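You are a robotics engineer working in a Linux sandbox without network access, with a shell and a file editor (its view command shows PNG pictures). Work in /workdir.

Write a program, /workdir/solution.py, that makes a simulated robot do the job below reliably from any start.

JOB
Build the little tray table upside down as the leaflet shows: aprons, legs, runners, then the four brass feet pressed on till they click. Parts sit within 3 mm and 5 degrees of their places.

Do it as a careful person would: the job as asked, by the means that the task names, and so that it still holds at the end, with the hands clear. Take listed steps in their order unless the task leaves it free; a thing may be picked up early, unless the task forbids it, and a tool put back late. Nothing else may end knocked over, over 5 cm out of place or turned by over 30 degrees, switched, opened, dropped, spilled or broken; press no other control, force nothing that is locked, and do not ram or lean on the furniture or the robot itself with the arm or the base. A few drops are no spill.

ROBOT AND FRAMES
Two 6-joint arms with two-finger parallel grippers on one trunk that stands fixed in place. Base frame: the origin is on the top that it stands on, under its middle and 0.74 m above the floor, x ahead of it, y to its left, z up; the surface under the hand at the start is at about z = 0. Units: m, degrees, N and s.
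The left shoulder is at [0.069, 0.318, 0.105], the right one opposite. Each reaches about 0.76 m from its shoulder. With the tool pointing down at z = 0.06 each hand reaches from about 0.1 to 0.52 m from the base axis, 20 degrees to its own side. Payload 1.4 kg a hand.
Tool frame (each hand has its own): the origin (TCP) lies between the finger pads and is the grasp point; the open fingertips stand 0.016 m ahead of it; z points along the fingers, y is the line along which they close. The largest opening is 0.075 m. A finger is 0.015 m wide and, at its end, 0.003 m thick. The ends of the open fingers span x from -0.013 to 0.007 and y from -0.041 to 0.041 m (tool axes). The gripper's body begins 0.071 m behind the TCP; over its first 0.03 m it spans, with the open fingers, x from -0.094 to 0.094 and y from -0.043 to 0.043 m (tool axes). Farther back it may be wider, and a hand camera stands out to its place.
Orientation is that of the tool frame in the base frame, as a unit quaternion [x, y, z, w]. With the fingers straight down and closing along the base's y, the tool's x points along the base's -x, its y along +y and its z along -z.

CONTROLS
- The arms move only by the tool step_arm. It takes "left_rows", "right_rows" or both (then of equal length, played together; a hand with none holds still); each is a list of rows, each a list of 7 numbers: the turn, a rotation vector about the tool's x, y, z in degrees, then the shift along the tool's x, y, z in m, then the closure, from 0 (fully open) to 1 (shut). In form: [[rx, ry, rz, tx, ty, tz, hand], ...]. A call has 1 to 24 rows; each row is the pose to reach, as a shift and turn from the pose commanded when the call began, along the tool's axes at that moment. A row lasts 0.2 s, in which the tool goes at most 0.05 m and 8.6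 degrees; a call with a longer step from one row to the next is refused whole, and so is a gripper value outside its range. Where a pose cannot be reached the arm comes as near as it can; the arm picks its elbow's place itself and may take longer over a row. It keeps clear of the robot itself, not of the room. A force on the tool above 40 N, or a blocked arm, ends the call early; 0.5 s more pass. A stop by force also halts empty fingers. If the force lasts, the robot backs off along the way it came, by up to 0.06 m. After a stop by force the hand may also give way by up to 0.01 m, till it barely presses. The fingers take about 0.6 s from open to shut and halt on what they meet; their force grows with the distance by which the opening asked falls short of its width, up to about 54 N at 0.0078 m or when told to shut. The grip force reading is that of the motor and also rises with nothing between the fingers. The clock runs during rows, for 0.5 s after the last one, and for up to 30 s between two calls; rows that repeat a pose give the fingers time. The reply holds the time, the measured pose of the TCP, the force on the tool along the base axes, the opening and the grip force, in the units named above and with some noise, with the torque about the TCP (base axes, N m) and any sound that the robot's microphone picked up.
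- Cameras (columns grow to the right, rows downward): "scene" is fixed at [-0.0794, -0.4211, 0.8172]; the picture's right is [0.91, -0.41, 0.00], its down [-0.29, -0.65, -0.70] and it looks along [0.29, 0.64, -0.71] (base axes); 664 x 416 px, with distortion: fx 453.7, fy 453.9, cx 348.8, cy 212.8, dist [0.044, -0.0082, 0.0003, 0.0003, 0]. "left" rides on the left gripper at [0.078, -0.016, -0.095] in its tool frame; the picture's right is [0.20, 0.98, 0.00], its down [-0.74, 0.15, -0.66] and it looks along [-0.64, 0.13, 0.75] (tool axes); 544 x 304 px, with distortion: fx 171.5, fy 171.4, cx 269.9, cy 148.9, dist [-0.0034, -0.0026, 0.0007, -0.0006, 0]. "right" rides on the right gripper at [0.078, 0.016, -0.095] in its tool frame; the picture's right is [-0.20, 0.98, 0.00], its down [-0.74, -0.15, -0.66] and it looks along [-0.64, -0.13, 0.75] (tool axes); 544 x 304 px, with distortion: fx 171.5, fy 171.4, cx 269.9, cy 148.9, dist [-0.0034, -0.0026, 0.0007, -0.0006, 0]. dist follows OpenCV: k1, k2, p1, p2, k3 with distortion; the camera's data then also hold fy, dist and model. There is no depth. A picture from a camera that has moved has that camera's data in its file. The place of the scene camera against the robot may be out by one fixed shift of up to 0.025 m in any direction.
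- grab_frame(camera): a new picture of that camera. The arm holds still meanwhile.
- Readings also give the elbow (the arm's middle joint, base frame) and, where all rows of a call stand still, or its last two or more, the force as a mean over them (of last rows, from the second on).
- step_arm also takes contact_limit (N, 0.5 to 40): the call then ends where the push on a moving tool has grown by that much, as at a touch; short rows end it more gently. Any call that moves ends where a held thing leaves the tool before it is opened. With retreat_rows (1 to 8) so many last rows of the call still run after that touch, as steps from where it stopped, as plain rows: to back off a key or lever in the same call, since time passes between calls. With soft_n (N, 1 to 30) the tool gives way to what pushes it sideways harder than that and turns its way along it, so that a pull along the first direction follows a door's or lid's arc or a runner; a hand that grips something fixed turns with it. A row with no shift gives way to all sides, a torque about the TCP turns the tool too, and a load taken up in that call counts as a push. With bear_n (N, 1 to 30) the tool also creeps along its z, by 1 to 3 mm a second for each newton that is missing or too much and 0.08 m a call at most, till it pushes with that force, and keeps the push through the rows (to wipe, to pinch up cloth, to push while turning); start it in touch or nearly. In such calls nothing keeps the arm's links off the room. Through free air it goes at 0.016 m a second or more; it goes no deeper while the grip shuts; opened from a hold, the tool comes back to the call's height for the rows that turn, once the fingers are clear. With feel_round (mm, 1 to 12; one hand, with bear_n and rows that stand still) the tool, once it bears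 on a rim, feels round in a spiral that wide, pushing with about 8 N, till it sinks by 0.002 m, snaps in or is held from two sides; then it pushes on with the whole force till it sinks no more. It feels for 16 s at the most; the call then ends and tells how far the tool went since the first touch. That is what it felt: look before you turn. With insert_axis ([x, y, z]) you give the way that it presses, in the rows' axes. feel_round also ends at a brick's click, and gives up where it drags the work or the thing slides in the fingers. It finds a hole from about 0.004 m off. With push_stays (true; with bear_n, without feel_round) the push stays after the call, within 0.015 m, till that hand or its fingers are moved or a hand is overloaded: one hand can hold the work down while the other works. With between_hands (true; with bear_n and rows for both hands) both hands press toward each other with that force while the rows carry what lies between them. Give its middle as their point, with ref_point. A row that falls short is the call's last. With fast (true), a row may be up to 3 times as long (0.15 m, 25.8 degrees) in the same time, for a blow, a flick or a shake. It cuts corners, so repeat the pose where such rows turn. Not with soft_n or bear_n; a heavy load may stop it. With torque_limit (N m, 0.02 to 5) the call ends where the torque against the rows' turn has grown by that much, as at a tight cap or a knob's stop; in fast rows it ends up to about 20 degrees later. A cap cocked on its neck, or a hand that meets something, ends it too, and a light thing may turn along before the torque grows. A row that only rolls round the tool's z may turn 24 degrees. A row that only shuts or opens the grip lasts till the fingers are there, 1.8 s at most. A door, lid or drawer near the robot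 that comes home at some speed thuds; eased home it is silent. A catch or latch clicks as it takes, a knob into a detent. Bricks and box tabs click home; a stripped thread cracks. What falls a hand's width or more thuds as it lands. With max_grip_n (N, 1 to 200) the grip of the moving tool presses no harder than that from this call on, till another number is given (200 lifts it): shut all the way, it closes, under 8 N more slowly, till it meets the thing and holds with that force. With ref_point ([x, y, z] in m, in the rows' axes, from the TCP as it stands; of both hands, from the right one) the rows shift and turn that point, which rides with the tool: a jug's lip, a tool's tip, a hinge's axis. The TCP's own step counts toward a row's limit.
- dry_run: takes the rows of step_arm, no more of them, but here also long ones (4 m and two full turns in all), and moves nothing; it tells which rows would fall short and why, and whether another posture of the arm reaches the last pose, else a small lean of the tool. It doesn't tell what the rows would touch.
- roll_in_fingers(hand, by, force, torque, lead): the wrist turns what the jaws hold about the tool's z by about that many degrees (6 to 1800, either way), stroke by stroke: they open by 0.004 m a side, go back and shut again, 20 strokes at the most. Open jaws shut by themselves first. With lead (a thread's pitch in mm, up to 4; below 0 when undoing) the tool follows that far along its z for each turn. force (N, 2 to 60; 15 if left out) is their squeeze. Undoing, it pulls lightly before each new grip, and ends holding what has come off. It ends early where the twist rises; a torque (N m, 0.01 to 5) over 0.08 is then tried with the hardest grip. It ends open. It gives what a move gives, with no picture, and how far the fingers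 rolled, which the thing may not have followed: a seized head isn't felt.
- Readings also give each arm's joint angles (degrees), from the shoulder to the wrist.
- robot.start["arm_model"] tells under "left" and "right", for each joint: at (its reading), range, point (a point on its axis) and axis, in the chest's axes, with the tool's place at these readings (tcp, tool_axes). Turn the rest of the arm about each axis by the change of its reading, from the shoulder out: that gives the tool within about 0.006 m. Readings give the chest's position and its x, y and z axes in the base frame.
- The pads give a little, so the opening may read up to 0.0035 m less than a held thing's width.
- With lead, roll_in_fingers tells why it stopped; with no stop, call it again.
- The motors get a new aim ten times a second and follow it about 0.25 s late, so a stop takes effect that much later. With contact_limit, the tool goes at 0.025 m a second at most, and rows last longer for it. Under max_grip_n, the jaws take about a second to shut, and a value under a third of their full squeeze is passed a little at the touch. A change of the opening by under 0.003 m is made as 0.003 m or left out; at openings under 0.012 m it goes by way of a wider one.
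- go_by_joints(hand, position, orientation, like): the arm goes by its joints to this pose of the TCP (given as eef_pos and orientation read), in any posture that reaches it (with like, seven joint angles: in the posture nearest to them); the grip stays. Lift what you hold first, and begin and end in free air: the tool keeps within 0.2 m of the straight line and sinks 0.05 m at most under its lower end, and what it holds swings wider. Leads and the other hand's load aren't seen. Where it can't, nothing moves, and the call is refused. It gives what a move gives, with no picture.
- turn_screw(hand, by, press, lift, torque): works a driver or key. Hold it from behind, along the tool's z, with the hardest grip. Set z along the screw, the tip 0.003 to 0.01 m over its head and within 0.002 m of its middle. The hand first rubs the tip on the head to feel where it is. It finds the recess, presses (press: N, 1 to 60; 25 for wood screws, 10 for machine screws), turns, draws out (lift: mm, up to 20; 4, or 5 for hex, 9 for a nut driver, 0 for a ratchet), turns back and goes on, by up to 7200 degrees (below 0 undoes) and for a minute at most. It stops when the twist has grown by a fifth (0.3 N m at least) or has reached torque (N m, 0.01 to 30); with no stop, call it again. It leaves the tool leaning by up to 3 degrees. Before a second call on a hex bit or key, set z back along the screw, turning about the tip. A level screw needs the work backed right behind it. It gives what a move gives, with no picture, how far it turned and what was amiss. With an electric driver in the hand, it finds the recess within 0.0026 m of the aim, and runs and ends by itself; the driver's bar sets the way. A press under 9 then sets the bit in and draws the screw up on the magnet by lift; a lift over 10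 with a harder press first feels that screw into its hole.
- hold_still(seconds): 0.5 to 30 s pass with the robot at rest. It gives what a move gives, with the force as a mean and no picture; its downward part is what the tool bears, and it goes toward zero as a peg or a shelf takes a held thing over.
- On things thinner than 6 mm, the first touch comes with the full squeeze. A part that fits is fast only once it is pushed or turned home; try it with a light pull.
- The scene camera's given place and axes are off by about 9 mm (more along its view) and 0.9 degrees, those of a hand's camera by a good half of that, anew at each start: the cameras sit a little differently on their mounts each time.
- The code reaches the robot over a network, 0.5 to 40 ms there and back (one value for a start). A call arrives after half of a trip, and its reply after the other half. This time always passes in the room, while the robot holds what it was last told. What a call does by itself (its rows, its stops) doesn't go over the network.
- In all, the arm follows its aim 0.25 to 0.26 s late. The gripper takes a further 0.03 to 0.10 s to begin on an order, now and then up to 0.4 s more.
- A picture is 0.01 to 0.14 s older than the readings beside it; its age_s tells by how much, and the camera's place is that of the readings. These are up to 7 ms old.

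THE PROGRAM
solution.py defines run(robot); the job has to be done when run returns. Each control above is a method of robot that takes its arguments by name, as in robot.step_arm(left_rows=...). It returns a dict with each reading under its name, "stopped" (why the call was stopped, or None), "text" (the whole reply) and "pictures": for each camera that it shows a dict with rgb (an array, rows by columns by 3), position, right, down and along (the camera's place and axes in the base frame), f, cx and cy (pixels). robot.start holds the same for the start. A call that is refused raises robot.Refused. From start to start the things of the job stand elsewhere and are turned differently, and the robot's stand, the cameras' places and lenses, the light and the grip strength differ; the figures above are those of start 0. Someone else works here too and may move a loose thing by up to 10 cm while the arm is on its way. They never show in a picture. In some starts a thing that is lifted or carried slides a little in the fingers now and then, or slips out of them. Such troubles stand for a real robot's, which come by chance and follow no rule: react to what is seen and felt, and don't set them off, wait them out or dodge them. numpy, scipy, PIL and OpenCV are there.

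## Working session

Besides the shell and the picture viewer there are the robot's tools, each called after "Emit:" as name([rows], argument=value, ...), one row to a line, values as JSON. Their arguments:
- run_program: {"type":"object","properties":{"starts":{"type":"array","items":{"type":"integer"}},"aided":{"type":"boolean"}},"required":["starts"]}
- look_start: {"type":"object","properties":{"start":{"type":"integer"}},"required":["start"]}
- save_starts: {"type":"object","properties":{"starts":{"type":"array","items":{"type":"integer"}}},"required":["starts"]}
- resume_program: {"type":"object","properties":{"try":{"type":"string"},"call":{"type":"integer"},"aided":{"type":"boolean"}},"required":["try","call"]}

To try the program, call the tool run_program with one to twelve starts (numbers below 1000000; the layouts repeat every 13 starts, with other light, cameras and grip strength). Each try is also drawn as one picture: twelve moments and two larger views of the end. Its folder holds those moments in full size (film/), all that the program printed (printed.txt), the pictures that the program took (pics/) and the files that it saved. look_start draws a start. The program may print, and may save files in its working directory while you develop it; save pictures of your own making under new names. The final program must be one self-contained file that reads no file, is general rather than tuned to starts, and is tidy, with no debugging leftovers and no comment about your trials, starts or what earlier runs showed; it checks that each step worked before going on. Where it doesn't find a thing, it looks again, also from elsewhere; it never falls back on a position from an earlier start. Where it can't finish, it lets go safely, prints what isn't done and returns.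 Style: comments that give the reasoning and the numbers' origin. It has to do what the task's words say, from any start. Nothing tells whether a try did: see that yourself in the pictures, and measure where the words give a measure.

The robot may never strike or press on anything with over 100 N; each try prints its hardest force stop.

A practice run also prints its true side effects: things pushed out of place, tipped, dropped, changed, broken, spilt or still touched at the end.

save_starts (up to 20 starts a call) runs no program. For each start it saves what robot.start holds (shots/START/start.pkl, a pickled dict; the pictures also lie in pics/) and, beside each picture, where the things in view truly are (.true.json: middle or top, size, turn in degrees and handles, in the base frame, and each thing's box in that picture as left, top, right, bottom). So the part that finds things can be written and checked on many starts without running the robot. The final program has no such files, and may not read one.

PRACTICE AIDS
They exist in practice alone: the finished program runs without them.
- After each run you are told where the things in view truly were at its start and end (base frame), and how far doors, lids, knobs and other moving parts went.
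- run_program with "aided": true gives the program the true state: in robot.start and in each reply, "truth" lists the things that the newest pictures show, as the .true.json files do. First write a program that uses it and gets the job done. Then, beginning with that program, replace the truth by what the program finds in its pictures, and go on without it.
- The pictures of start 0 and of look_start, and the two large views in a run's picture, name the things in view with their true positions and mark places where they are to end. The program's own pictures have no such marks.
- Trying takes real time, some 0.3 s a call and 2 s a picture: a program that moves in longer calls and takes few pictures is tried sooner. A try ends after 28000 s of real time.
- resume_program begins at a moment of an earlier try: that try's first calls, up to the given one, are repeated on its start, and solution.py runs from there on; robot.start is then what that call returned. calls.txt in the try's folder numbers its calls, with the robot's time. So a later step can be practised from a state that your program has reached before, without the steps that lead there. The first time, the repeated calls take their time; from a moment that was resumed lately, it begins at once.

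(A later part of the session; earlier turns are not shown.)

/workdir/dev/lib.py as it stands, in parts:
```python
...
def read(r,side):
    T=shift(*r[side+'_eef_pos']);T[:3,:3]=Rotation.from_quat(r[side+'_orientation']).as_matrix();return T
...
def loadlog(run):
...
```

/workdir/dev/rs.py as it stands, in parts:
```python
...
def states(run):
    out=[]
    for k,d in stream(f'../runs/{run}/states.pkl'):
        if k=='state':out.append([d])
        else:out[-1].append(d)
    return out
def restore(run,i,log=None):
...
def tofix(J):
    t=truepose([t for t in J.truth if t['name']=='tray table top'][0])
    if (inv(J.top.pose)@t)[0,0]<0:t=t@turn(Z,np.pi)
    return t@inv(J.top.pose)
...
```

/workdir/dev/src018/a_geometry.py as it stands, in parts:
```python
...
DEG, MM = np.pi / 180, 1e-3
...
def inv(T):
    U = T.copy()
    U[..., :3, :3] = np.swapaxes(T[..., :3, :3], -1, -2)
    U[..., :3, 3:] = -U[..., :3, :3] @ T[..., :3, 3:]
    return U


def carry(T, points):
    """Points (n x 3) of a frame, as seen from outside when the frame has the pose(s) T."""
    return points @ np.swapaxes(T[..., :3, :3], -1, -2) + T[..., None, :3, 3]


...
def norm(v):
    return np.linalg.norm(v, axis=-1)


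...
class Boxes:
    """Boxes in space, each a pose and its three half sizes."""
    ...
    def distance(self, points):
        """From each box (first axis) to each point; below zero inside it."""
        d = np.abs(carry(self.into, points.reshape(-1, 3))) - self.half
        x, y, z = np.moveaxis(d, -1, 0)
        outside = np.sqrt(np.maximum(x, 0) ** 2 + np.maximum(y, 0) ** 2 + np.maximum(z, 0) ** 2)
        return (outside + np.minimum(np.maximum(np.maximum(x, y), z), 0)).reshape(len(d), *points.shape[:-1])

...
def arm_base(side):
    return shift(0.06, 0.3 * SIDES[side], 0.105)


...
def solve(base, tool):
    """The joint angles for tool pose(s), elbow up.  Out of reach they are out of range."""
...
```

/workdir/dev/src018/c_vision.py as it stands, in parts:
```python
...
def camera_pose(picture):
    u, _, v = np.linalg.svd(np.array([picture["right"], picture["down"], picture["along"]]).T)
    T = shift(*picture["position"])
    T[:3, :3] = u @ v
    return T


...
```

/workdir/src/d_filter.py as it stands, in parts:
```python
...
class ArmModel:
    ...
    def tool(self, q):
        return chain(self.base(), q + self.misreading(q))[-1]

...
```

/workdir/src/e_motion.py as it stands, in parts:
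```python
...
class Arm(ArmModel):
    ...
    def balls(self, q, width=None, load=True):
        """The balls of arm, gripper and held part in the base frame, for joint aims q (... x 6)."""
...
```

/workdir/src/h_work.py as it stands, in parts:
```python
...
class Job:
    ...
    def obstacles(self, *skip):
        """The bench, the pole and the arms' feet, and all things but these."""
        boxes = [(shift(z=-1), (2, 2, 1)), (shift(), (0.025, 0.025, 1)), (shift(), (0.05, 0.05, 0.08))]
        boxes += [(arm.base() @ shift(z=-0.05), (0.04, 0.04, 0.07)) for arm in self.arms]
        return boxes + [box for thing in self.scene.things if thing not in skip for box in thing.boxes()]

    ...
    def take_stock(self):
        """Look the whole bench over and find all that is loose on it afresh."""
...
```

```bash
cd /workdir/dev; cat rec.py slip.py y8.py x5.py ed.py rs.py f3.py fake.py; cat S L
```

```text
# ---- development harness
import pickle, time, os, traceback
np.set_printoptions(precision=4,suppress=True,linewidth=200)
SC=np.r_[[1/DEG]*3,[1e3]*3]
class Recorder:
    def __init__(s,robot):
        s.r=robot;s.start=robot.start;s.Refused=robot.Refused;s.f=open('log.pkl','wb');s.n=0;s.truth={};s.clock=0;s.put('start',{},robot.start)
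    def put(s,name,k,r):
        r=dict(r);r['pictures']={c:{a:b for a,b in p.items() if a!='rgb'} for c,p in (r.get('pictures') or {}).items()}
        pickle.dump((name,k,r),s.f);s.f.flush();s.clock=r.get('clock',s.clock)
        if r.get('truth'): s.truth=r['truth']
        if r.get('heard') or r.get('stopped'):say('%4d %6.1f  !!'%(s.n,s.clock),name,r.get('heard'),r.get('stopped'))
    def __getattr__(s,name):
        def call(**k):
            r=getattr(s.r,name)(**k);s.n+=1;s.put(name,k,r);return r
        return call
REC=None
LOG=open('log.txt','w') if __name__!='lib' else None
def say(*a,**k):print(*a,file=LOG,flush=True)
def note(*a):
    a=[round(float(x),2) if isinstance(x,(float,np.floating)) else x for x in a]
    say('%4d %6.1f'%(REC.n,REC.clock) if REC else '',*[np.round(x,2) if isinstance(x,(np.ndarray,float)) and np.abs(x).max()>.7 else x for x in a],flush=True)
_observe=Scene.observe
def observe(self,view,thing,*m,**k):
    f=_observe(self,view,thing,*m,**k)
    if REC and REC.verbose and f.points:
        say('        fit',thing.shape.name,'held' if isinstance(thing.parent,Arm) else '',f.points,'q%.2f s%.1f'%(f.quality,f.surprise),'MOVED' if np.any(f.extra) else '','' if f.good else 'BAD',(f.change*SC).round(1))
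    if REC and REC.verbose and f.points: pickle.dump((view.number,thing.shape.name,f.outline.pixel.astype('f4'),f.support.astype('f2'),f.pose,f.good),REC.fits);REC.fits.flush()
    return f
Scene.observe=observe
_fit=Scene.fit
def fit(self,view,thing,extra=0.0):
    f=_fit(self,view,thing,extra)
    if REC and REC.verbose:pickle.dump(dict(view=view.number,name=thing.shape.name,parent=type(thing.parent).__name__,expected=self.expect(view,thing)[0],cov=f.cov,loose=bool(np.any(extra)),hiders=[(np.float32(a),b) for a,b in self.hiders(view,thing).boxes],mount=view.arm.mount(),width=view.width,quality=f.quality,pose=f.pose,camera=view.arm.camera(view.q)[0]),REC.inputs);REC.inputs.flush()
    return f
Scene.fit=fit
_view=Job.view
def view(self,arm):
    v=_view(self,arm);v.number=REC.pics=REC.pics+1
    if REC.verbose:say('      pic',v.number,arm.side,'w%.1f'%(arm.width*1e3))
    return v
Job.view=view
def record(robot):
    global REC
    REC=Recorder(robot);REC.verbose=False;REC.pics=0;REC.states=open('states.pkl','wb');REC.inputs=open('inputs.pkl','wb');REC.fits=open('fits.pkl','wb');return REC
_round=Job.look_round
def look_round(self,rings,*a,**k):
    if rings is INNER_RINGS and REC:
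        T=self.scene.things;own=self.scene.filter.owners
        pickle.dump(('state',dict(n=REC.n,arms=[dict(errors=a.errors,q=a.q,aim=a.aim,seen_at=a.seen_at,bench_colour=a.bench_colour,width=a.width) for a in self.arms],
            things=[(t.shape.name,t.local,None if t.parent is None else own.index(t.parent)) for t in own[2:]],cov=self.scene.filter.cov,setbacks=self.setbacks)),REC.states)
    views=_round(self,rings,*a,**k)
    if REC:pickle.dump(('views',[(v.number,v.arm.side,v.width) for v in views]),REC.states);REC.states.flush()
    return views
Job.look_round=look_round
# practice only: lets the held part go somewhere along its way
SLIPRNG=np.random.default_rng(int(time.time()*1e3)%2**31)
def slip(job,arm,aim,floor=0.04,early=0.):
    arm.resync();arm.lag,arm.lag_looks=np.zeros(6),0
    stops=[arm.aim,*arm.route(aim,job.surroundings(arm,floor),job.rng)]
    path=np.vstack([arm.between(a,b,.04) for a,b in zip(stops,stops[1:])])
    k=int(SLIPRNG.integers(int(early*len(path)),len(path)));first=max(0,k-12)
    if first:arm.play(path[:first])
    aims=path[first:k+2];aims=np.vstack([aims,[aims[-1]]*5]);rows=arm.rows(aims,1)
    for r in rows[arm.side+'_rows'][max(0,k-first-1):]:r[6]=1-(arm.width+.02)/FULL_WIDTH
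    arm.read(arm.robot.step_arm(**rows));arm.aim=arm.sent=aims[-1]
    note('DROPPED',arm.held.shape.name,k,len(path),arm.held.pose[:3,3]/MM)
    try:
        if arm.pose[Z,3]<.1:job.rise(arm,.03)
    except Trouble:pass
    arm.grip(0)
    raise Trouble('slipped (injected)')
def truthcheck(job):
    try:
        K={'long apron':LONG_APRON,'short apron':SHORT_APRON,'foot runner':RUNNER,'forked leg':LEG,'brass foot':FOOT}
        T=REC.robot_truth()
        top=[t for t in T if t['name']=='tray table top'][0];P=shift(*top['centre'])@turn(Z,top['yaw']*DEG)@shift(z=-.009)
        if (inv(job.top.pose)@P)[0,0]<0:P=P@turn(Z,np.pi)
        F=P@inv(job.top.pose)
        for t in T:
            sh=K.get(t['name'])
            if sh is None:continue
            b=min([(F@th.pose@sh.middle) for th in job.scene.things if th.shape is sh],key=lambda P:norm(P[:3,3]-t['centre']),default=np.eye(4));e=(b[:3,3]-t['centre'])*1e3
            if norm(e)>7 or t['tilt']>10 or b[2,2]<.98:note('TRUTH',t['name'],t['centre'],t['tilt'],'err',e.round(),'tilt %.0f'%(np.arccos(min(1,b[2,2]))/DEG),'MISSED' if norm(e)>7 else '')
    except Exception as e:note('no truth',repr(e))
_put=Recorder.put
def put(s,name,k,r):
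    _put(s,name,k,r)
    if name=='grab_frame':s.__dict__.setdefault('seen',[]).extend(r.get('truth') or [])
Recorder.put=put
def robot_truth(s):
    out=[]
    for t in s.seen[::-1]:
        if not any(o['name']==t['name'] and norm(np.subtract(o['centre'],t['centre']))<.004 for o in out):out.append(t)
    return out
Recorder.robot_truth=robot_truth
_take0=Job.take_stock
def take_stock(self):
    REC.verbose=False;t=time.process_time();REC.seen=[]
    try:_take0(self)
    finally:
        REC.verbose=True;note('stock cpu %.0f'%(time.process_time()-t),''.join(t.shape.name[:2]+type(t.parent).__name__[0]+' ' for t in self.scene.things));truthcheck(self)
Job.take_stock=take_stock
# practice only: the real job with injected drops
DROPS=set(SLIPRNG.choice(14,3,replace=False,p=np.array([1,1,1,1,2,2,2,2,3,3,2,2,2,2])/26).tolist())
_travel=Job.travel
def travel(self,arm,aim,floor=0.04):
    done=sum(t.parent is self.top for t in self.scene.things) if self.top else -1
    if arm.held and done in DROPS and sys._getframe(1).f_code.co_name=='work_in':
        DROPS.discard(done);slip(self,arm,aim,floor,early=0)
    return _travel(self,arm,aim,floor)
import sys
Job.travel=travel
_run=run
def run(robot):
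    if not all(s in (robot.start.get('pictures') or {}) for s in SIDES):
        P={s:robot.grab_frame(camera=s)['pictures'][s] for s in SIDES}
        robot.start=dict(robot.hold_still(seconds=.5),pictures=P)
    robot=record(robot);t=time.process_time()
    try:_run(robot)
    except Exception:
        traceback.print_exc(file=LOG);traceback.print_exc()
    robot.grab_frame(camera='scene');print('clock',robot.clock,'cpu %.0f'%(time.process_time()-t))
import os;os.chdir('/workdir/src')
def sub(f,a,b):
    f=[x for x in sorted(os.listdir('.')) if x.startswith(f)][0] if '/' not in f else f
    s=open(f).read();assert s.count(a)==1,(f,a,s.count(a));open(f,'w').write(s.replace(a,b))
def between(f,a,b,new):
    f=[x for x in sorted(os.listdir('.')) if x.startswith(f)][0] if '/' not in f else f
    s=open(f).read();assert s.count(a)==1,(f,a,s.count(a));i=s.index(a);j=s.index(b,i) if b else len(s);open(f,'w').write(s[:i]+new+s[j:])
# a job restored at one of a run's surveys
from lib import *
import lib
from fake import Fake
ALL={s.name:s for s in SEARCHES}
NAMES={**KIND,'leg tray':LEG_TRAY,'apron tray':APRON_TRAY}
def states(run):
    out=[]
    for k,d in stream(f'../runs/{run}/states.pkl'):
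        if k=='state':out.append([d])
        else:out[-1].append(d)
    return out
def restore(run,i,log=None):
    log=log or loadlog(run);st,*groups=states(run)[i]
    R=Fake(0);R.start=dict(log[0][2]);R.dry_run=lambda **k:dict(text='ok');R.go_by_joints=lambda **k:dict(R.start,stopped=None)
    J=Job(R);arms={a.side:a for a in J.arms};own=J.scene.filter.owners
    for a,d in zip(J.arms,st['arms']):vars(a).update(d);a.sent=a.aim
    for n,P,par in st['things']:J.scene.add(ALL[n],P,np.eye(6))
    for t,(n,P,par) in zip(own[2:],st['things']):
        t.parent=None if par is None else own[par]
        if par is not None and par<2:own[par].held=t
    J.scene.filter.cov=st['cov'];J.setbacks=st['setbacks'];J.top=(J.parts(TOP,None)+[None])[0]
    P=[(p,r.get('truth') or []) for n,k,r in log if n=='grab_frame' for c,p in r['pictures'].items() if c!='scene'];G=[];J.truth=[]
    for g in groups:
        G.append([])
        for n,s,w in g:
            v=View(withrgb(P[n-1][0]),arms[s],w);v.mask_gripper();v.number=n;G[-1].append(v)
            J.truth+=[t for t in P[n-1][1] if not any(o['name']==t['name'] and norm(np.subtract(o['centre'],t['centre']))<.004 for o in J.truth)]
    for a in J.arms:
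        if a.bench_colour is None:a.bench_colour=bench_colour([v for v in G[0] if v.arm is a])
        a.q=a.aim=a.sent=np.array([90*SIDES[a.side],-5,80,80,0,0])*DEG
    J.groups=G;it=iter(G);J.look_round=lambda rings:list(next(it,[]));J.views=[v for g in G for v in g]
    return J
def tofix(J):
    t=truepose([t for t in J.truth if t['name']=='tray table top'][0])
    if (inv(J.top.pose)@t)[0,0]<0:t=t@turn(Z,np.pi)
    return t@inv(J.top.pose)
def crops(J,c,n=4,size=.085,out=300,things=()):
    rows=[]
    def px(v,p):s=carry(inv(v.arm.camera(v.q)[0]),p[None]);return v.project(s)[0],s[0]
    ok=[v for v in J.views if px(v,c)[1][2]>.03 and v.shows(px(v,c)[0][None])[0]]
    for v in sorted(ok,key=lambda v:norm(px(v,c)[1]))[:n]:
        u,s=px(v,c);k=out/(2*size*171/s[2]);M=np.array([[k,0,out/2-k*u[0]],[0,k,out/2-k*u[1]]])
        im=cv2.warpAffine(np.clip(v.rgb,0,255).astype('u1'),M,(out,out),flags=cv2.INTER_CUBIC)
        for t in things:
            o=Outline(v,t.shape,inv(v.arm.camera(v.q)[0])@t.pose,Boxes([]))
            for p in o.pixel:cv2.circle(im,tuple(((M@np.r_[p,1])*16).astype(int)),10,(0,255,0),-1,cv2.LINE_AA,4)
        cv2.putText(im,str(v.number),(3,16),0,.5,(255,255,0),1);rows.append(im)
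    return rows+[np.zeros((out,out,3),'u1')]*(n-len(rows))
if __name__=='__main__':
    ims=[]
    for a in sys.argv[2:]:
        run,i=a.split(':');J=restore(run,int(i));F=inv(tofix(J))
        for t in J.truth:
            if sys.argv[1] in t['name'] and t['name'] in KIND and t.get('tilt',0)>10:
                print(t);ims+=crops(J,carry(F,np.array([t['centre']]))[0],6,.02 if 'brass' in t['name'] else .11 if 'long' in t['name'] else .085)
    sheet('../pics/a.png',ims,6)
# the whole stock-taking on recorded surveys
from rs import *
import lib
lib.note=lambda *a:print('   ',*[round(float(x),2) if isinstance(x,(float,np.floating)) else np.round(x,0) if isinstance(x,np.ndarray) else x for x in a],flush=True) if '-v' in sys.argv and a[0]!='hole' else None
for a in sys.argv[1:]:
    if a[0]=='-':continue
    run,i=a.split(':');J=restore(run,int(i));J.surveys=2;J.look_closely=lambda spot:[];t0=time.time()
    J.take_stock();F=tofix(J);print(a,'cpu %.0f'%(time.time()-t0))
    for t in J.truth:
        sh=KIND.get(t['name'])
        if sh in (None,TOP):continue
        c=[(F@th.pose@sh.middle) for th in J.scene.things if th.shape is sh]
        b=min(c,key=lambda P:norm(P[:3,3]-t['centre']),default=np.eye(4));e=(b[:3,3]-t['centre'])*1e3
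        if norm(e)>5 or t['tilt']>10 or b[2,2]<.98:print('  ',t['name'],t['centre'],t['tilt'],'err',e.round(),'tilt %.0f'%(np.arccos(b[2,2])/DEG),'MISSED' if norm(e)>6 else '')
# kinematic stand-in, to catch programming errors before a run
from lib import *
class Fake:
    class Refused(Exception):pass
    def __init__(s,n):
        s.start=pickle.load(open(f'/workdir/shots/{n}/start.pkl','rb'));s.T={h:read(s.start,h) for h in SIDES};s.w={h:.075 for h in SIDES};s.t=0;s.rows=0
    def reply(s):
        r=dict(s.start);r['stopped']=None;r['clock']=s.t
        for h in SIDES:r[h+'_eef_pos']=s.T[h][:3,3].tolist();r[h+'_orientation']=Rotation.from_matrix(s.T[h][:3,:3]).as_quat().tolist();r[h+'_width']=s.w[h]
        return r
    def step_arm(s,**k):
        for h in SIDES:
            if h+'_rows' in k:
                R=k[h+'_rows'];assert len(R)<=24;P=s.T[h]
                for r in R:
                    T=s.T[h]@delta(np.array(r[:6])*np.repeat([DEG,1],3));d=twist(inv(P)@T);assert norm(d[:3])<8.6*DEG and norm(d[3:])<.05,d;P=T
                s.T[h]=P;s.w[h]=.075*(1-R[-1][6]);s.t+=.2*len(R)+.5
        return s.reply()
    def dry_run(s,**k):print('dry');return dict(text='ok')
    def go_by_joints(s,**k):return s.reply()
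    def grab_frame(s,camera):
        if camera!='scene':print(camera,s.T[camera][:3,3],solve(arm_base(camera),s.T[camera]).__truediv__(DEG).round())
        return dict(pictures=s.start['pictures'])
if __name__=='__main__':
    os.chdir('/tmp');exec(open('/workdir/dev/rec.py').read());exec(open('/workdir/dev/'+sys.argv[1]).read());t=time.time();run(Fake(int(sys.argv[2])));print(time.time()-t)
#!/bin/bash
W=${W:-175} ./L $1 $2 $3 | grep -v -E "^ *[0-9]+ +[0-9.]+ (check|over part|at part|hole|found .*True|found .* 10. *\] 0\.[0-9 .]* False|found (top|bask|leaf|.* tray)|seen|lowered|down|peg|press|released|stock|MOVE .* held .* final| !! step_arm snap)"
#!/bin/bash
# L run [from to] : the log without fits
grep -v "^        fit\|^      pic\| slide " /workdir/runs/$1/log.txt | awk -v a=${2:-0} -v b=${3:-99999} '$1>=a && $1<=b' | cut -c1-${W:-150}
```

```bash
cd /workdir/dev; W=190 ./S 022_start64 | tail -70; cat lib.py
```

```text
 270  556.5 MOVE short apron left  [303.16 204.55  21.67]   18.0 [-90.   -0.    0.   51.  -13.5 -16. ] 44.0
 281  588.6 MOVE short apron left held [303.5  205.03  59.47] [ 250. -150.  100.] hand over 19.04 [-89.95  -0.04  -0.15  50.66 -12.82 -16.1 ] 0.0
 301  635.5 MOVE short apron right held [ 250.24 -147.68  136.  ] [280.   0.   5.]  4.12 [ -0.11  25.01  -0.09 -26.66   0.08 -29.32] 16.0
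 306  651.2 put [-0.11 -0.1  -0.31 -0.38  0.65  7.25]
 307  655.3 put [-0.31  0.61 -0.13 -2.04 -0.86  0.48]
 310  658.6 MOVE short apron left  [282.04   0.86   5.48] [108.   0.  11.] final 1.59 [  23.49    0.   -178.46    4.14    0.    -29.51] 16.0
 336  707.0 MOVE leg left  [365.41 443.12   4.34] [ 82. -66.  11.] final 0.16 [   7.85    0.   -179.83   -0.      0.    -73.5 ] 30.0
 348  728.7 DROPPED leg 5 8 [361.41 327.    71.59]
 349  729.7 SETBACK slipped (injected)
 437  927.6 fallen leg [406. 514.  11.] 57/0.57 59/0.59 60/0.60 58/0.58 58/0.58 58/0.58 59/0.59 58/0.58
 437  927.6 found leg [413.07 458.86  16.1 ] [-0.24  9.99 -0.21] 0.6 0.78 59.53 False
 437  927.6 TRUTH forked leg [0.415, 0.513, 0.016] 92 err [ 0.  0. -1.] tilt 91 
 437  927.6 TRUTH foot runner [0.175, -0.007, 0.019] 11 err [-0. -1. -1.] tilt 11 
 437  927.6 MOVE leg left  [413.03 458.69  16.13]   29.95 [ 90.73  90.73 -52.38  -0.    12.99 -12.5 ] 34.0
 448  976.4 MOVE leg left held [414.08 459.34  52.38] [150.8   91.15  13.85]  47.62 [ 90.77  90.71 -51.78   0.18  13.6  -12.4 ] 0.0
 452  988.1 put [ 0.35  0.06  0.18  0.38  6.94 -1.42]
 453  992.3 put [-0.99 -0.04 -0.02 -0.83 -0.69  4.04]
 540 1177.4 fallen leg [100. 122.  11.] 71/0.62 72/0.63 72/0.63 72/0.62 72/0.63 72/0.63 72/0.63 72/0.63
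 540 1177.4 found leg [147.03  94.36  12.25] [ -0.08 -10.    -0.3 ] 0.63 0.77 72.4 False
 540 1177.4 TRUTH forked leg [0.106, 0.121, 0.011] 92 err [ 1.  0. -0.] tilt 92 
 540 1177.4 TRUTH foot runner [0.175, -0.007, 0.019] 11 err [-0. -0. -1.] tilt 11 
 542 1177.4 MOVE leg left  [147.05  94.38  12.25]   18.15 [-69.28  69.28  69.28  -0.    -8.   -20.  ] 34.0
 554 1238.3 MOVE leg left held [145.98  94.07  48.17] [250.  50. 100.] hand over 7.28 [-69.39  69.45  69.28   0.11  -7.99 -19.69] 0.0
 589 1311.7 MOVE leg left  [364.08 513.3    5.18] [ 82. -66.  11.] final 0.17 [ -7.2    0.95 164.85  -0.     0.   -73.5 ] 30.0
 617 1368.1 MOVE leg left  [364.17 583.18   4.45] [-82. -66.  11.] final 0.61 [  0.  -10.    0.   -0.    0.  -73.5] 30.0
 643 1415.2 MOVE leg left  [364.23 653.51   4.48] [82. 66. 11.] final 1.39 [  1.96 -14.91  14.91  -0.     0.   -73.5 ] 30.0
 668 1458.7 MOVE runner left  [191.46 425.79  12.54] [-82.   0. 107.] final 2.34 [ 15.69   0.   179.32 -18.78  -0.   -18.8 ] 36.0
 692 1503.0 MOVE runner left  [165.91  -4.78  12.36] [ 82.   0. 107.] final 3.56 [  0.   0. 180. -16.  -0. -18.] 36.0
 715 1541.0 MOVE foot left  [319.89 532.12   4.5 ] [ 82. -66. 119.] final 1.55 [  -5.89   -2.44 -134.89   -0.99   -0.99  -18.96] 30.0
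 729 1566.3  !! step_arm thud None
 729 1566.3 DROPPED foot 10 23 [163.22 482.11 233.37]
 730 1567.2 SETBACK slipped (injected)
 812 1743.8 fallen foot [298. 446.  11.] 26/0.93 26/0.93 26/0.91 22/0.79 22/0.79 22/0.77 13/0.47 9/0.34
 812 1743.8 found foot [304.95 443.61  14.22] [-10.  -0.   0.] 0.93 0.44 25.85 False
 812 1743.8 TRUTH brass foot [0.309, 0.443, 0.014] 90 err [ 0. -0.  0.] tilt 90 
 812 1743.8 MOVE foot left  [304.93 443.56  14.18]   15.73 [  83.11    0.   -159.66    6.55    0.    -11.09] 30.0
 827 1785.7 MOVE foot left held [304.48 444.45  50.15] [298.52 482.56  11.15]  12.96 [  82.66    0.1  -159.74    8.      0.08  -10.56] 0.0
 831 1804.5 put [ 0.46  0.57 -0.3  -3.44 -0.13  5.21]
 832 1808.6 put [ 0.13 -1.11  0.93 -1.36  1.09  6.72]
 832 1808.6 SETBACK something is in the way on the bench
 833 1810.8 MOVE foot left held [299.25 481.33  65.28] [297.44 601.47  11.12]  12.97 [  82.68    0.08 -159.75    8.02    0.08  -10.58] 0.0
 836 1828.2 put [ 0.22  0.3  -0.06 -3.86  0.38  6.55]
 837 1832.4 put [ 0.41 -1.23  0.53 -1.36  0.83  6.52]
 837 1832.4 SETBACK something is in the way on the bench
 838 1834.5 MOVE foot left held [298.69 600.62  62.83] [297.44 561.47  11.1 ]  12.98 [  82.68    0.08 -159.75    8.02    0.08  -10.61] 0.0
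 841 1849.1 put [ 0.21 -0.14  0.33 -4.55  0.13  6.86]
 842 1853.2 put [ 0.44 -1.13  0.65 -1.94  0.54  6.51]
 842 1853.2 SETBACK something is in the way on the bench
 843 1855.4 MOVE foot left held [297.89 559.35  64.15] [298.52 522.56  11.11]  12.99 [  82.67    0.08 -159.75    8.01    0.08  -10.6 ] 0.0
 846 1869.8 put [ 0.14  0.01  0.4  -4.46  0.26  5.79]
 847 1873.9 put [ 0.28 -1.03  0.96 -2.05  0.45  6.45]
 847 1873.9 SETBACK something is in the way on the bench
 848 1876.1 MOVE foot left held [298.13 520.87  64.51] [297.44 481.47  11.14]  13.08 [  82.68    0.08 -159.75    8.      0.08  -10.57] 0.0
 851 1890.5 put [ 0.46  0.4  -0.1  -4.32 -0.73  5.85]
 852 1894.6 put [ 0.57 -1.75  0.66 -0.8   1.03  6.96]
 852 1894.6 SETBACK something is in the way on the bench
 853 1896.8 MOVE foot left held [298.68 478.18  65.23] [297.44 521.47  11.16]  13.11 [  82.67    0.08 -159.75    7.99    0.08  -10.55] 0.0
 856 1911.2 put [ 0.11  0.    0.26 -2.84  0.26  7.49]
 857 1915.4 put [ 0.51 -1.85  0.38 -0.38  1.24  7.43]
 857 1915.4 SETBACK something is in the way on the bench
 858 1917.5 MOVE foot left held [298.51 520.34  63.94] [298.52 562.56  11.14]  13.12 [  82.67    0.09 -159.75    7.99    0.08  -10.57] 0.0
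 861 1932.3 put [ 0.17  0.2   0.72 -5.59 -0.32  6.8 ]
 862 1936.4 put [ 0.25 -1.08  1.14 -2.16  0.41  6.47]
 862 1936.4 SETBACK something is in the way on the bench
 863 1938.6 MOVE foot left held [299.13 560.23  64.93] [300.   482.95  11.15]  13.47 [  82.67    0.08 -159.75    7.99    0.08  -10.57] 0.0
 866 1952.3 put [-0.03  0.31  0.33 -4.58  0.13  7.11]
 867 1956.5 put [ 0.4  -0.62  0.95 -1.36  0.3   7.21]
 867 1956.5 SETBACK something is in the way on the bench
 875 1981.0 put [ 0.05  0.4  -0.21 -4.18  0.05  6.14]
 876 1985.2 put [-0.72 -1.51 -0.32 -1.08 -1.03  6.9 ]
import os
os.environ['OMP_NUM_THREADS']=os.environ['OPENBLAS_NUM_THREADS']='1'
import glob,pickle,time,sys
for _f in sorted(glob.glob('/workdir/src/*.py')): exec(compile(open(_f).read(),_f,'exec'))
np.set_printoptions(precision=4,suppress=True,linewidth=170)
SC=np.r_[[1/DEG]*3,[1e3]*3]
def read(r,side):
    T=shift(*r[side+'_eef_pos']);T[:3,:3]=Rotation.from_quat(r[side+'_orientation']).as_matrix();return T
def sheet(name,ims,cols):
    H=max(i.shape[0] for i in ims);W=max(i.shape[1] for i in ims)
    ims=[cv2.copyMakeBorder(i,0,H-i.shape[0],0,W-i.shape[1],0) for i in ims]
    while len(ims)%cols: ims.append(ims[0]*0)
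    cv2.imwrite(name,np.vstack([np.hstack(ims[i:i+cols]) for i in range(0,len(ims),cols)])[...,::-1])
def draw(v,fits,sc=2,text='',mask=True):
    im=cv2.resize(np.clip(v.rgb,0,255).astype(np.uint8),None,fx=sc,fy=sc,interpolation=cv2.INTER_CUBIC)
    if mask: cv2.drawContours(im,cv2.findContours(cv2.resize(v.open,None,fx=sc,fy=sc,interpolation=cv2.INTER_NEAREST),cv2.RETR_LIST,cv2.CHAIN_APPROX_NONE)[0],-1,(0,160,255),1)
    for f in fits:
        if f.points:
            for u,w in zip(f.outline.pixel,f.support): cv2.circle(im,tuple(((u+.5)*sc*16-8).astype(int)),12,(0,255,0) if w>0.3 else (255,0,255),-1,cv2.LINE_AA,4)
    cv2.putText(im,text,(3,16),0,.55,(0,0,0),3);cv2.putText(im,text,(3,16),0,.55,(255,255,0),1)
    return im
def loadlog(run):
    d=f'/workdir/runs/{run}';f=open(d+'/log.pkl','rb');log=[]
    while True:
        try:log.append(pickle.load(f))
        except EOFError:break
    files=sorted(glob.glob(d+'/pics/*.png'),key=lambda p:int(os.path.basename(p).split('_')[0]));by={}
    for p in files:by.setdefault(os.path.basename(p)[:-4].split('_')[1],[]).append(p)
    for n,k,r in log:
        for c,p in r['pictures'].items():
            if by.get(c):p['file']=by[c].pop(0)
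    return log
def withrgb(p): return dict(p,rgb=cv2.imread(p['file'])[...,::-1])
KIND={'tray table top':TOP,'long apron':LONG_APRON,'short apron':SHORT_APRON,'foot runner':RUNNER,'forked leg':LEG,'brass foot':FOOT}
def alltruth(log):
    out=[]
    for n,k,r in log:
        for t in r.get('truth') or []:
            if not any(o['name']==t['name'] and norm(np.subtract(o['centre'],t['centre']))<.004 for o in out):out.append(t)
    return out
def truepose(t,sign=1):
    return shift(*t['centre'])@turn(Z,t['yaw']*DEG)@turn(Y,sign*t.get('tilt',0)*DEG)@shift(z=-t['size'][2]/2)
def survey(run):
    log=loadlog(run);st=log[0][2];arms={s:ArmModel(s,inv(read(st,s))@camera_pose(st['pictures'][s])) for s in SIDES};views=[]
    for n,k,r in log:
        if 'left_eef_pos' in r:last=r
        for s,p in r['pictures'].items():
            if s!='scene':v=View(withrgb(p),arms[s],last[s+'_width']);v.file=p['file'];views.append(v)
    return log,arms,views
def scatter(x,y,c,title=''):
    im=np.full((520,620,3),255,np.uint8);lo=np.array([min(x),min(y)]);hi=np.array([max(x),max(y)])
    f=lambda a,b:(int(60+(a-lo[0])/(hi[0]-lo[0])*540),int(480-(b-lo[1])/(hi[1]-lo[1])*450))
    for k,(l,h) in enumerate(zip(lo,hi)):
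        st=10**np.floor(np.log10((h-l)/4));st*=1 if (h-l)/st<10 else 2 if (h-l)/st<20 else 5
        for t in np.arange(np.ceil(l/st),h/st)*st:
            a,b=(f(t,lo[1]),f(t,hi[1])) if k==0 else (f(lo[0],t),f(hi[0],t))
            cv2.line(im,a,b,(220,220,220));cv2.putText(im,'%g'%round(t,4),(a[0]-10,500) if k==0 else (5,a[1]+4),0,.4,(0,0,0))
    for a,b,k in zip(x,y,c):cv2.circle(im,f(a,b),2,[(0,160,0),(255,0,0),(0,0,255),(200,150,0),(200,0,200),(0,180,180),(0,0,0)][int(k)],-1)
    cv2.putText(im,title,(60,18),0,.55,(0,0,0));return im
SHAPES={s.name:s for s in (TOP,LEG,RUNNER,FOOT,LONG_APRON,SHORT_APRON)}
def stream(path):
    f=open(path,'rb')
    while True:
        try:yield pickle.load(f)
        except EOFError:return
class FixedArm:
    def __init__(s,mount):s.side='left';s.nominal_mount=s.m=mount
    def mount(s):return s.m
def inputs(run,want=lambda d:True):
    log=loadlog(run);P=[p for n,k,r in log if n=='grab_frame' for c,p in r['pictures'].items() if c!='scene'];last=None
    for d in stream(f'../runs/{run}/inputs.pkl'):
        if not want(d):continue
        if last!=d['view']:
            v=View(withrgb(P[d['view']-1]),FixedArm(d['mount']),d['width']);v.mask_gripper();last=d['view'];v.number=last
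        d['shape']=SHAPES[d['name']];d['hiders']=Boxes([(np.float64(a),b) for a,b in d['hiders']]);yield v,d
RUNS=lambda p:sorted(os.path.basename(x) for x in glob.glob(f'../runs/{p}*'))
```

```bash
cd /workdir/dev; cat > t.py <<'E'
from rs import *
run='022_start64';log=loadlog(run)
S=states(run);print([s[0]['n'] for s in S])
J=restore(run,len(S)-1,log);J.surveys=2;J.look_closely=lambda spot:[]
import lib;lib.note=lambda *a:None
J.take_stock()
arm=J.arms[0]
for n in (830,831,832,836,837,841,842):
    r=log[n][2]
    if 'left_eef_pos' not in r:continue
    q=solve(arm_base('left'),read(r,'left'));T=arm.tool(q)
    B=arm.balls(q,r['left_width'],load=False)
    obs=J.obstacles()
    D=Boxes(obs).distance(B[:,:3])-B[:,3]
    i,j=np.unravel_index(np.argsort(D,axis=None)[:4],D.shape)
    print(n,log[n][0],(T[:3,3]*1e3).round(1),'z axis',T[:3,2].round(2),'x',T[:3,0].round(2),r['left_ft_force'],r['left_ft_torque'],r['left_width'],(q/DEG).round(0))
    for a,b in zip(i,j):print('    ',round(D[a,b]*1e3,1),'box',a,(obs[a][0][:3,3]*1e3).round(),np.round(np.array(obs[a][1])*1e3),'ball',(carry(inv(T),B[b:b+1,:3])*1e3).round(),B[b,3])
E
python3 t.py
```

```text
[11, 179, 351, 456, 730]
831 step_arm [297.1 484.8  30.5] z axis [ 0.23 -0.4  -0.89] x [ 0.44 -0.78  0.46] [0.3, 0.2, 0.3] [-0.02, 0.0, 0.0] 0.0175 [ 58.  23. 107.  60. -23.  58.]
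     12.8 box 53 [298. 447.  13.] [9. 9. 6.] ball [[ 5.  8. 12.]] 0.0016428571428571427
     16.1 box 53 [298. 447.  13.] [9. 9. 6.] ball [[5. 9. 5.]] 0.0022142857142857146
     16.3 box 0 [    0.     0. -1000.] [2000. 2000. 1000.] ball [[-5.  8. 12.]] 0.0016428571428571427
     16.5 box 0 [    0.     0. -1000.] [2000. 2000. 1000.] ball [[ -5. -13.  12.]] 0.0016428571428571427
832 step_arm [299.1 483.5  30.8] z axis [ 0.25 -0.41 -0.88] x [ 0.44 -0.75  0.48] [-0.7, 0.4, 3.9] [0.03, 0.02, 0.0] 0.0165 [ 58.  24. 107.  60. -25.  59.]
     11.6 box 53 [298. 447.  13.] [9. 9. 6.] ball [[ 6.  8. 12.]] 0.0016428571428571427
     14.8 box 53 [298. 447.  13.] [9. 9. 6.] ball [[5. 8. 5.]] 0.0022142857142857146
     15.2 box 53 [298. 447.  13.] [9. 9. 6.] ball [[ 1.  8. 12.]] 0.0016428571428571427
     16.6 box 0 [    0.     0. -1000.] [2000. 2000. 1000.] ball [[-5.  8. 12.]] 0.0016428571428571427
836 step_arm [294.9 603.6  31.8] z axis [ 0.4  -0.23 -0.89] x [ 0.77 -0.45  0.46] [0.2, 0.9, 1.3] [-0.02, 0.04, 0.0] 0.0165 [ 70.  31.  95.  56. -26.  79.]
     18.7 box 0 [    0.     0. -1000.] [2000. 2000. 1000.] ball [[-4.  7. 11.]] 0.0016428571428571427
     19.0 box 0 [    0.     0. -1000.] [2000. 2000. 1000.] ball [[ -3. -13.  11.]] 0.0016428571428571427
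     21.0 box 0 [    0.     0. -1000.] [2000. 2000. 1000.] ball [[ 1.  7. 11.]] 0.0016428571428571427
     21.3 box 0 [    0.     0. -1000.] [2000. 2000. 1000.] ball [[-9.  8.  5.]] 0.0022142857142857146
837 step_arm [296.7 603.   30.5] z axis [ 0.42 -0.23 -0.88] x [ 0.76 -0.44  0.48] [-0.5, -0.2, 4.1] [-0.02, 0.05, -0.03] 0.0165 [ 70.  31.  96.  55. -28.  79.]
     17.4 box 0 [    0.     0. -1000.] [2000. 2000. 1000.] ball [[-3.  7. 11.]] 0.0016428571428571427
     17.9 box 0 [    0.     0. -1000.] [2000. 2000. 1000.] ball [[ -3. -13.  11.]] 0.0016428571428571427
     19.9 box 0 [    0.     0. -1000.] [2000. 2000. 1000.] ball [[-9.  8.  5.]] 0.0022142857142857146
     19.9 box 0 [    0.     0. -1000.] [2000. 2000. 1000.] ball [[ 2.  7. 11.]] 0.0016428571428571427
841 step_arm [294.9 563.6  32.4] z axis [ 0.41 -0.23 -0.88] x [ 0.77 -0.44  0.47] [0.1, 1.9, 0.0] [-0.07, -0.01, 0.04] 0.0165 [ 68.  23. 107.  50. -27.  81.]
     18.9 box 0 [    0.     0. -1000.] [2000. 2000. 1000.] ball [[-4.  7. 11.]] 0.0016428571428571427
     19.3 box 0 [    0.     0. -1000.] [2000. 2000. 1000.] ball [[ -4. -13.  11.]] 0.0016428571428571427
     21.3 box 0 [    0.     0. -1000.] [2000. 2000. 1000.] ball [[ 1.  7. 11.]] 0.0016428571428571427
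     21.5 box 0 [    0.     0. -1000.] [2000. 2000. 1000.] ball [[-9.  8.  5.]] 0.0022142857142857146
842 step_arm [296.7 562.9  30.9] z axis [ 0.42 -0.23 -0.88] x [ 0.76 -0.44  0.48] [0.3, 0.5, 3.1] [-0.04, 0.04, 0.0] 0.0165 [ 68.  23. 108.  49. -28.  81.]
     17.4 box 0 [    0.     0. -1000.] [2000. 2000. 1000.] ball [[-4.  7. 12.]] 0.0016428571428571427
     17.9 box 0 [    0.     0. -1000.] [2000. 2000. 1000.] ball [[ -3. -13.  11.]] 0.0016428571428571427
     19.8 box 0 [    0.     0. -1000.] [2000. 2000. 1000.] ball [[-9.  8.  5.]] 0.0022142857142857146
     19.8 box 0 [    0.     0. -1000.] [2000. 2000. 1000.] ball [[ 2.  7. 11.]] 0.0016428571428571427
```

```bash
cd /workdir/dev; grep -n "pic\|fit" ../runs/022_start64/log.txt | awk -F: '$1>0' | tail -32 | cut -c1-120; ls ../runs/022_start64/film; cat show.py | head -30
```

```text
654:        fit top  65 q0.73 s0.8   [-0.   0.   0.   0.3 -0.9  0. ]
655:        fit foot  41 q0.65 s0.3   [-0.1 -0.  -0.   0.  -0.1 -0. ]
657:      pic 291 left w16.8
658:        fit top  102 q0.83 s4.3   [ 0.  -0.1 -0.7 -1.8  3.1 -0.2]
659:        fit foot held 17 q0.83 s0.2   [-0.  -0.  -0.   0.  -0.1 -0.1]
661:      pic 292 left w16.8
662:        fit top  59 q0.89 s1.4   [ 0.   0.   0.1 -0.6 -0.1  0.2]
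663:        fit foot held 16 q0.87 s0.3   [-0.   0.  -0.   0.  -0.1  0. ]
668:      pic 293 left w16.5
669:        fit top  60 q0.87 s1.3   [ 0.  -0.   0.1  0.6  0.1 -0.3]
670:        fit foot held 15 q0.00 s0.0  BAD [-0.  0. -0. -0. -0.  0.]
675:      pic 294 left w16.5
676:        fit top  71 q0.89 s2.2   [-0.  -0.  -0.1  0.3 -0.4 -0.3]
677:        fit foot held 15 q0.02 s0.1  BAD [-0. -0.  0. -0.  0.  0.]
682:      pic 295 left w16.5
683:        fit top  40 q0.91 s2.2   [ 0.   0.1 -0.2 -0.9  0.7  0.4]
684:        fit foot held 15 q0.01 s0.1  BAD [-0. -0.  0. -0.  0.  0.]
689:      pic 296 left w16.5
690:        fit top  74 q0.90 s1.8   [-0.1 -0.  -0.2 -0.3 -0.1 -0.1]
691:        fit foot held 15 q0.00 s0.0  BAD [-0.  0. -0. -0. -0.  0.]
696:      pic 297 left w16.2
697:        fit top  68 q0.91 s2.2   [ 0.  -0.   0.2  1.  -0.1 -0.4]
698:        fit foot held 15 q0.00 s0.0  BAD [ 0.  0. -0. -0. -0.  0.]
703:      pic 298 left w16.2
704:        fit top  31 q0.84 s1.1   [ 0.   0.  -0.  -0.3  0.3  0.3]
705:        fit foot held 15 q0.00 s0.0  BAD [-0.  0. -0. -0. -0.  0.]
710:      pic 299 left w16.2
711:        fit top  19 q0.89 s0.8   [ 0.   0.  -0.1 -0.3  0.3  0.1]
712:        fit foot held 15 q0.11 s0.1  BAD [ 0.  0.  0. -0.  0.  0.]
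716:      pic 300 left w16.2
717:        fit top  34 q0.88 s1.9   [-0.1 -0.  -0.  -0.6 -0.8 -0.1]
718:        fit foot held 15 q0.11 s0.1  BAD [-0.  0. -0. -0. -0.  0.]
00_0s.png
01_43s.png
02_98s.png
03_152s.png
04_271s.png
05_425s.png
06_709s.png
07_959s.png
08_1207s.png
09_1410s.png
10_1738s.png
11_1994s.png
# show.py run pic pic ... [-s scale] [-c crop] : pictures with their fitted points
from lib import *
a=sys.argv[1:];run=a.pop(0);sc=2;crop=None;raw=False;cols=None
if '-s' in a:i=a.index('-s');sc=float(a[i+1]);del a[i:i+2]
if '-n' in a:i=a.index('-n');cols=int(a[i+1]);del a[i:i+2]
if '-c' in a:i=a.index('-c');crop=list(map(int,a[i+1].split(',')));del a[i:i+2]
if '-r' in a:a.remove('-r');raw=True
log=loadlog(run);P=[p for n,k,r in log if n=='grab_frame' for c,p in r['pictures'].items() if c!='scene']
F=[];f=open(f'../runs/{run}/fits.pkl','rb')
while True:
    try:F.append(pickle.load(f))
    except EOFError:break
ims=[]
for n in map(int,a):
    im=cv2.resize(withrgb(P[n-1])['rgb'],None,fx=sc,fy=sc,interpolation=cv2.INTER_CUBIC)
    for m,name,px,sup,pose,good in F:
        if m==n and not raw:
            for u,w in zip(px,sup):cv2.circle(im,tuple(((u+.5)*sc*16-8).astype(int)),14,((0,255,0) if good else (0,255,255)) if w>0.3 else (255,0,255),-1,cv2.LINE_AA,4)
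    if crop:im=im[int(crop[1]*sc):int(crop[3]*sc),int(crop[0]*sc):int(crop[2]*sc)].copy()
    cv2.putText(im,str(n),(3,18),0,.7,(255,255,0),2);ims.append(im)
sheet('../pics/a.png',ims,cols or max(1,int(1900//ims[0].shape[1])))
```

```bash
cd /workdir/dev; python3 show.py 022_start64 291 292 293 294 -s 1.3 -n 2
```

```text
(no output)
```

View /workdir/pics/a.png

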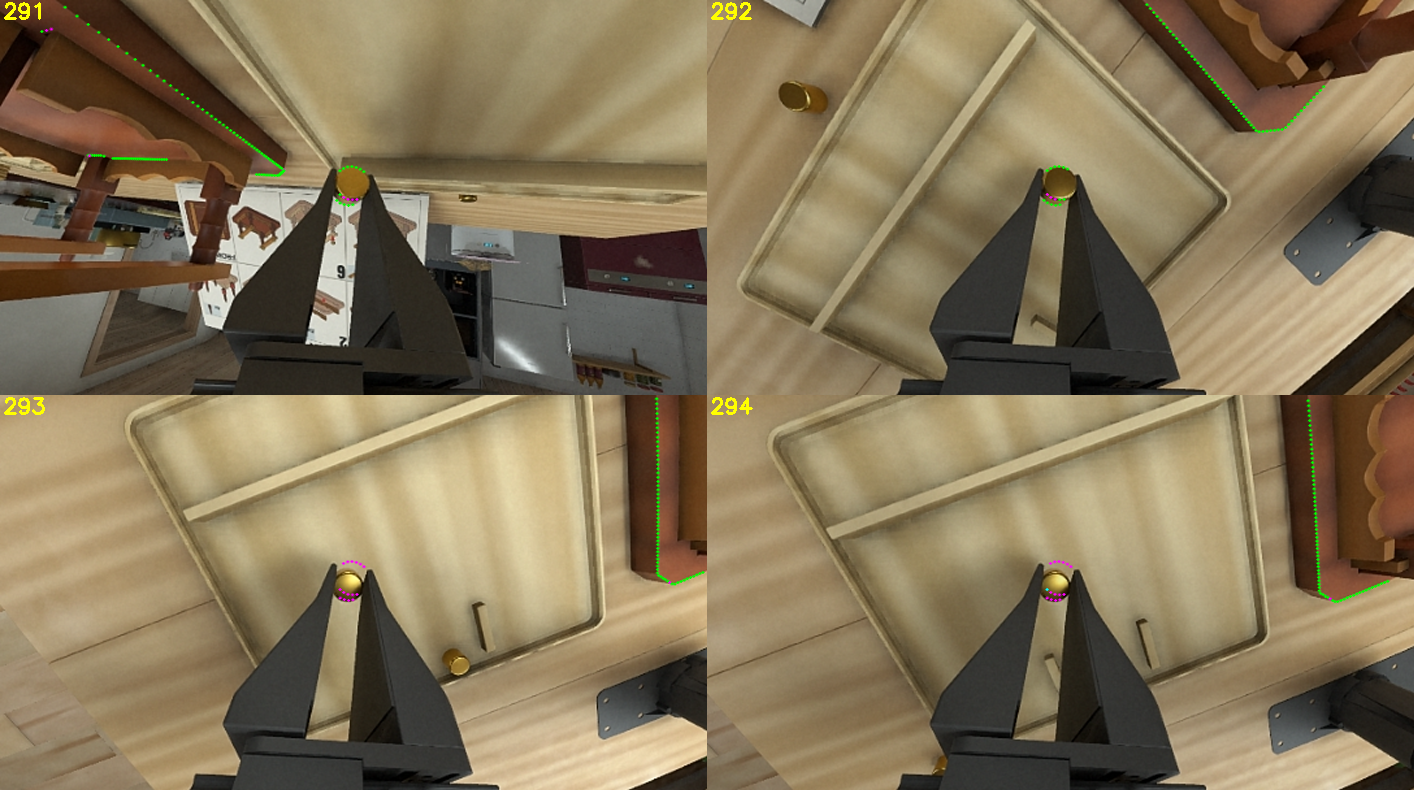

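```bash
cd /workdir/dev; cat > t.py <<'E'
from rs import *
run='022_start64';log=loadlog(run)
S=states(run)
J=restore(run,len(S)-1,log);J.surveys=2;J.look_closely=lambda spot:[]
import lib;lib.note=lambda *a:None
J.take_stock();F=tofix(J)
arm=J.arms[0]
for n in range(815,850):
    name,k,r=log[n]
    if name=='grab_frame':
        p=r['pictures']['left'];q=solve(arm_base('left'),camera_pose(p)@inv(arm.nominal_mount));T=F@arm.tool(q)
        t=min([t for t in r['truth'] if t['name']=='brass foot'],key=lambda t:norm(t['centre']-T[:3,3]),default=None)
        if t:print(n,(T[:3,3]*1e3).round(1),t['centre'],t['tilt'],(carry(inv(T),np.array([t['centre']]))*1e3).round(1))
print([t for t in J.truth if 'tray' in t['name']])
E
python3 t.py; sed -n '/^ 812 .*MOVE/,/^ 833/p' ../runs/022_start64/log.txt | cut -c1-150
```

```text
815 [235.  405.2 127.7] [0.309, 0.443, 0.014] 90 [[ -3.5   5.2 140.7]]
818 [303.2 442.1  51.6] [0.309, 0.443, 0.014] 90 [[17.4  3.  33.8]]
820 [305.9 444.3  50.8] [0.309, 0.443, 0.014] 90 [[18.2 -0.1 32.1]]
822 [305.6 445.   21.5] [0.309, 0.443, 0.014] 90 [[ 1.2 -0.6  8.4]]
824 [305.9 445.4  21.4] [0.309, 0.443, 0.014] 90 [[ 1.2 -1.1  8.3]]
827 [305.6 444.2  58.3] [0.309, 0.443, 0.05] 90 [[1.8 0.3 8.8]]
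830 [306.8 480.7  63.7] [0.31, 0.475, 0.057] 27 [[2.8 0.  8.9]]
835 [303.9 598.7  64.5] [0.305, 0.598, 0.045] 1 [[-7.6  0.1 18. ]]
840 [304.1 561.3  63.2] [0.303, 0.561, 0.043] 1 [[-10.1   0.7  17.5]]
845 [306.5 523.   63.7] [0.306, 0.523, 0.044] 1 [[-9.4  0.4 17.3]]
[{'name': 'tray table top', 'centre': [0.295, 0.23, 0.009], 'size': [0.26, 0.19, 0.018], 'yaw': -90.0, 'tilt': 0, 'foot_top_z': [0.0, 0.018]}, {'name': 'leg tray', 'centre': [0.31, 0.545, 0.012], 'size': [0.29, 0.26, 0.023], 'yaw': -90.0, 'tilt': 0, 'foot_top_z': [0.0, 0.023]}, {'name': 'apron tray', 'centre': [0.311, -0.077, 0.008], 'size': [0.25, 0.26, 0.015], 'yaw': -87.0, 'tilt': 0, 'foot_top_z': [0.0, 0.015]}, {'name': 'tray table leaflet', 'centre': [0.58, 0.291, 0.133], 'size': [0.42, 0.193, 0.265], 'yaw': -88.0, 'tilt': 0, 'foot_top_z': [0.0, 0.265]}]
 812 1743.8 MOVE foot left  [304.93 443.56  14.18]   15.73 [  83.11    0.   -159.66    6.55    0.    -11.09] 30.0
      pic 286 left w30.4
        fit top  61 q0.81 s1.2 MOVED  [ 0.   0.  -0.3 -1.6  1.8 -0.1]
        fit foot  44 q0.93 s1.0   [ 0.2 -0.   0.   1.2  1.3 -0. ]
 815 1765.4 check foot 44 0.93 True 0.54 328.0
      pic 287 left w30.4
        fit top  85 q0.92 s1.9   [ 0.  -0.   0.3  1.  -0.5 -0.3]
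        fit foot  44 q0.85 s2.3   [ 0.1  0.  -0.  -0.1 -0.9 -1. ]
 818 1771.5 check foot 44 0.85 True 0.58 866.0
 818 1771.5 over part [-2.13 -2.49]
      pic 288 left w30.4
        fit top  67 q0.89 s1.5   [ 0.   0.   0.1  0.3  0.2 -0.2]
        fit foot  44 q0.87 s0.9   [ 0.1  0.  -0.  -0.2  0.2 -0. ]
 820 1775.1 check foot 44 0.87 True 0.57 895.0
 820 1775.1 over part [ 0.78 -0.24]
      pic 289 left w30.4
        fit top  100 q0.86 s2.0 MOVED  [ 0.  -0.   0.8  2.8 -2.6 -0. ]
        fit foot  41 q0.63 s0.8   [-0.2 -0.  -0.   0.1 -0.3  0.2]
 822 1779.2 at part [0.53 0.12 1.56]
      pic 290 left w30.4
        fit top  65 q0.73 s0.8   [-0.   0.   0.   0.3 -0.9  0. ]
        fit foot  41 q0.65 s0.3   [-0.1 -0.  -0.   0.  -0.1 -0. ]
 824 1782.8 at part [0.64 0.56 1.5 ]
      pic 291 left w16.8
        fit top  102 q0.83 s4.3   [ 0.  -0.1 -0.7 -1.8  3.1 -0.2]
        fit foot held 17 q0.83 s0.2   [-0.  -0.  -0.   0.  -0.1 -0.1]
 827 1785.7 MOVE foot left held [304.48 444.45  50.15] [298.52 482.56  11.15]  12.96 [  82.66    0.1  -159.74    8.      0.08  -10.56] 0.0
      pic 292 left w16.8
        fit top  59 q0.89 s1.4   [ 0.   0.   0.1 -0.6 -0.1  0.2]
        fit foot held 16 q0.87 s0.3   [-0.   0.  -0.   0.  -0.1  0. ]
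 831 1804.5 put [ 0.46  0.57 -0.3  -3.44 -0.13  5.21]
 832 1808.6 put [ 0.13 -1.11  0.93 -1.36  1.09  6.72]
 832 1808.6 SETBACK something is in the way on the bench
 833 1810.8 MOVE foot left held [299.25 481.33  65.28] [297.44 601.47  11.12]  12.97 [  82.68    0.08 -159.75    8.02    0.08  -10.58] 0.0
```

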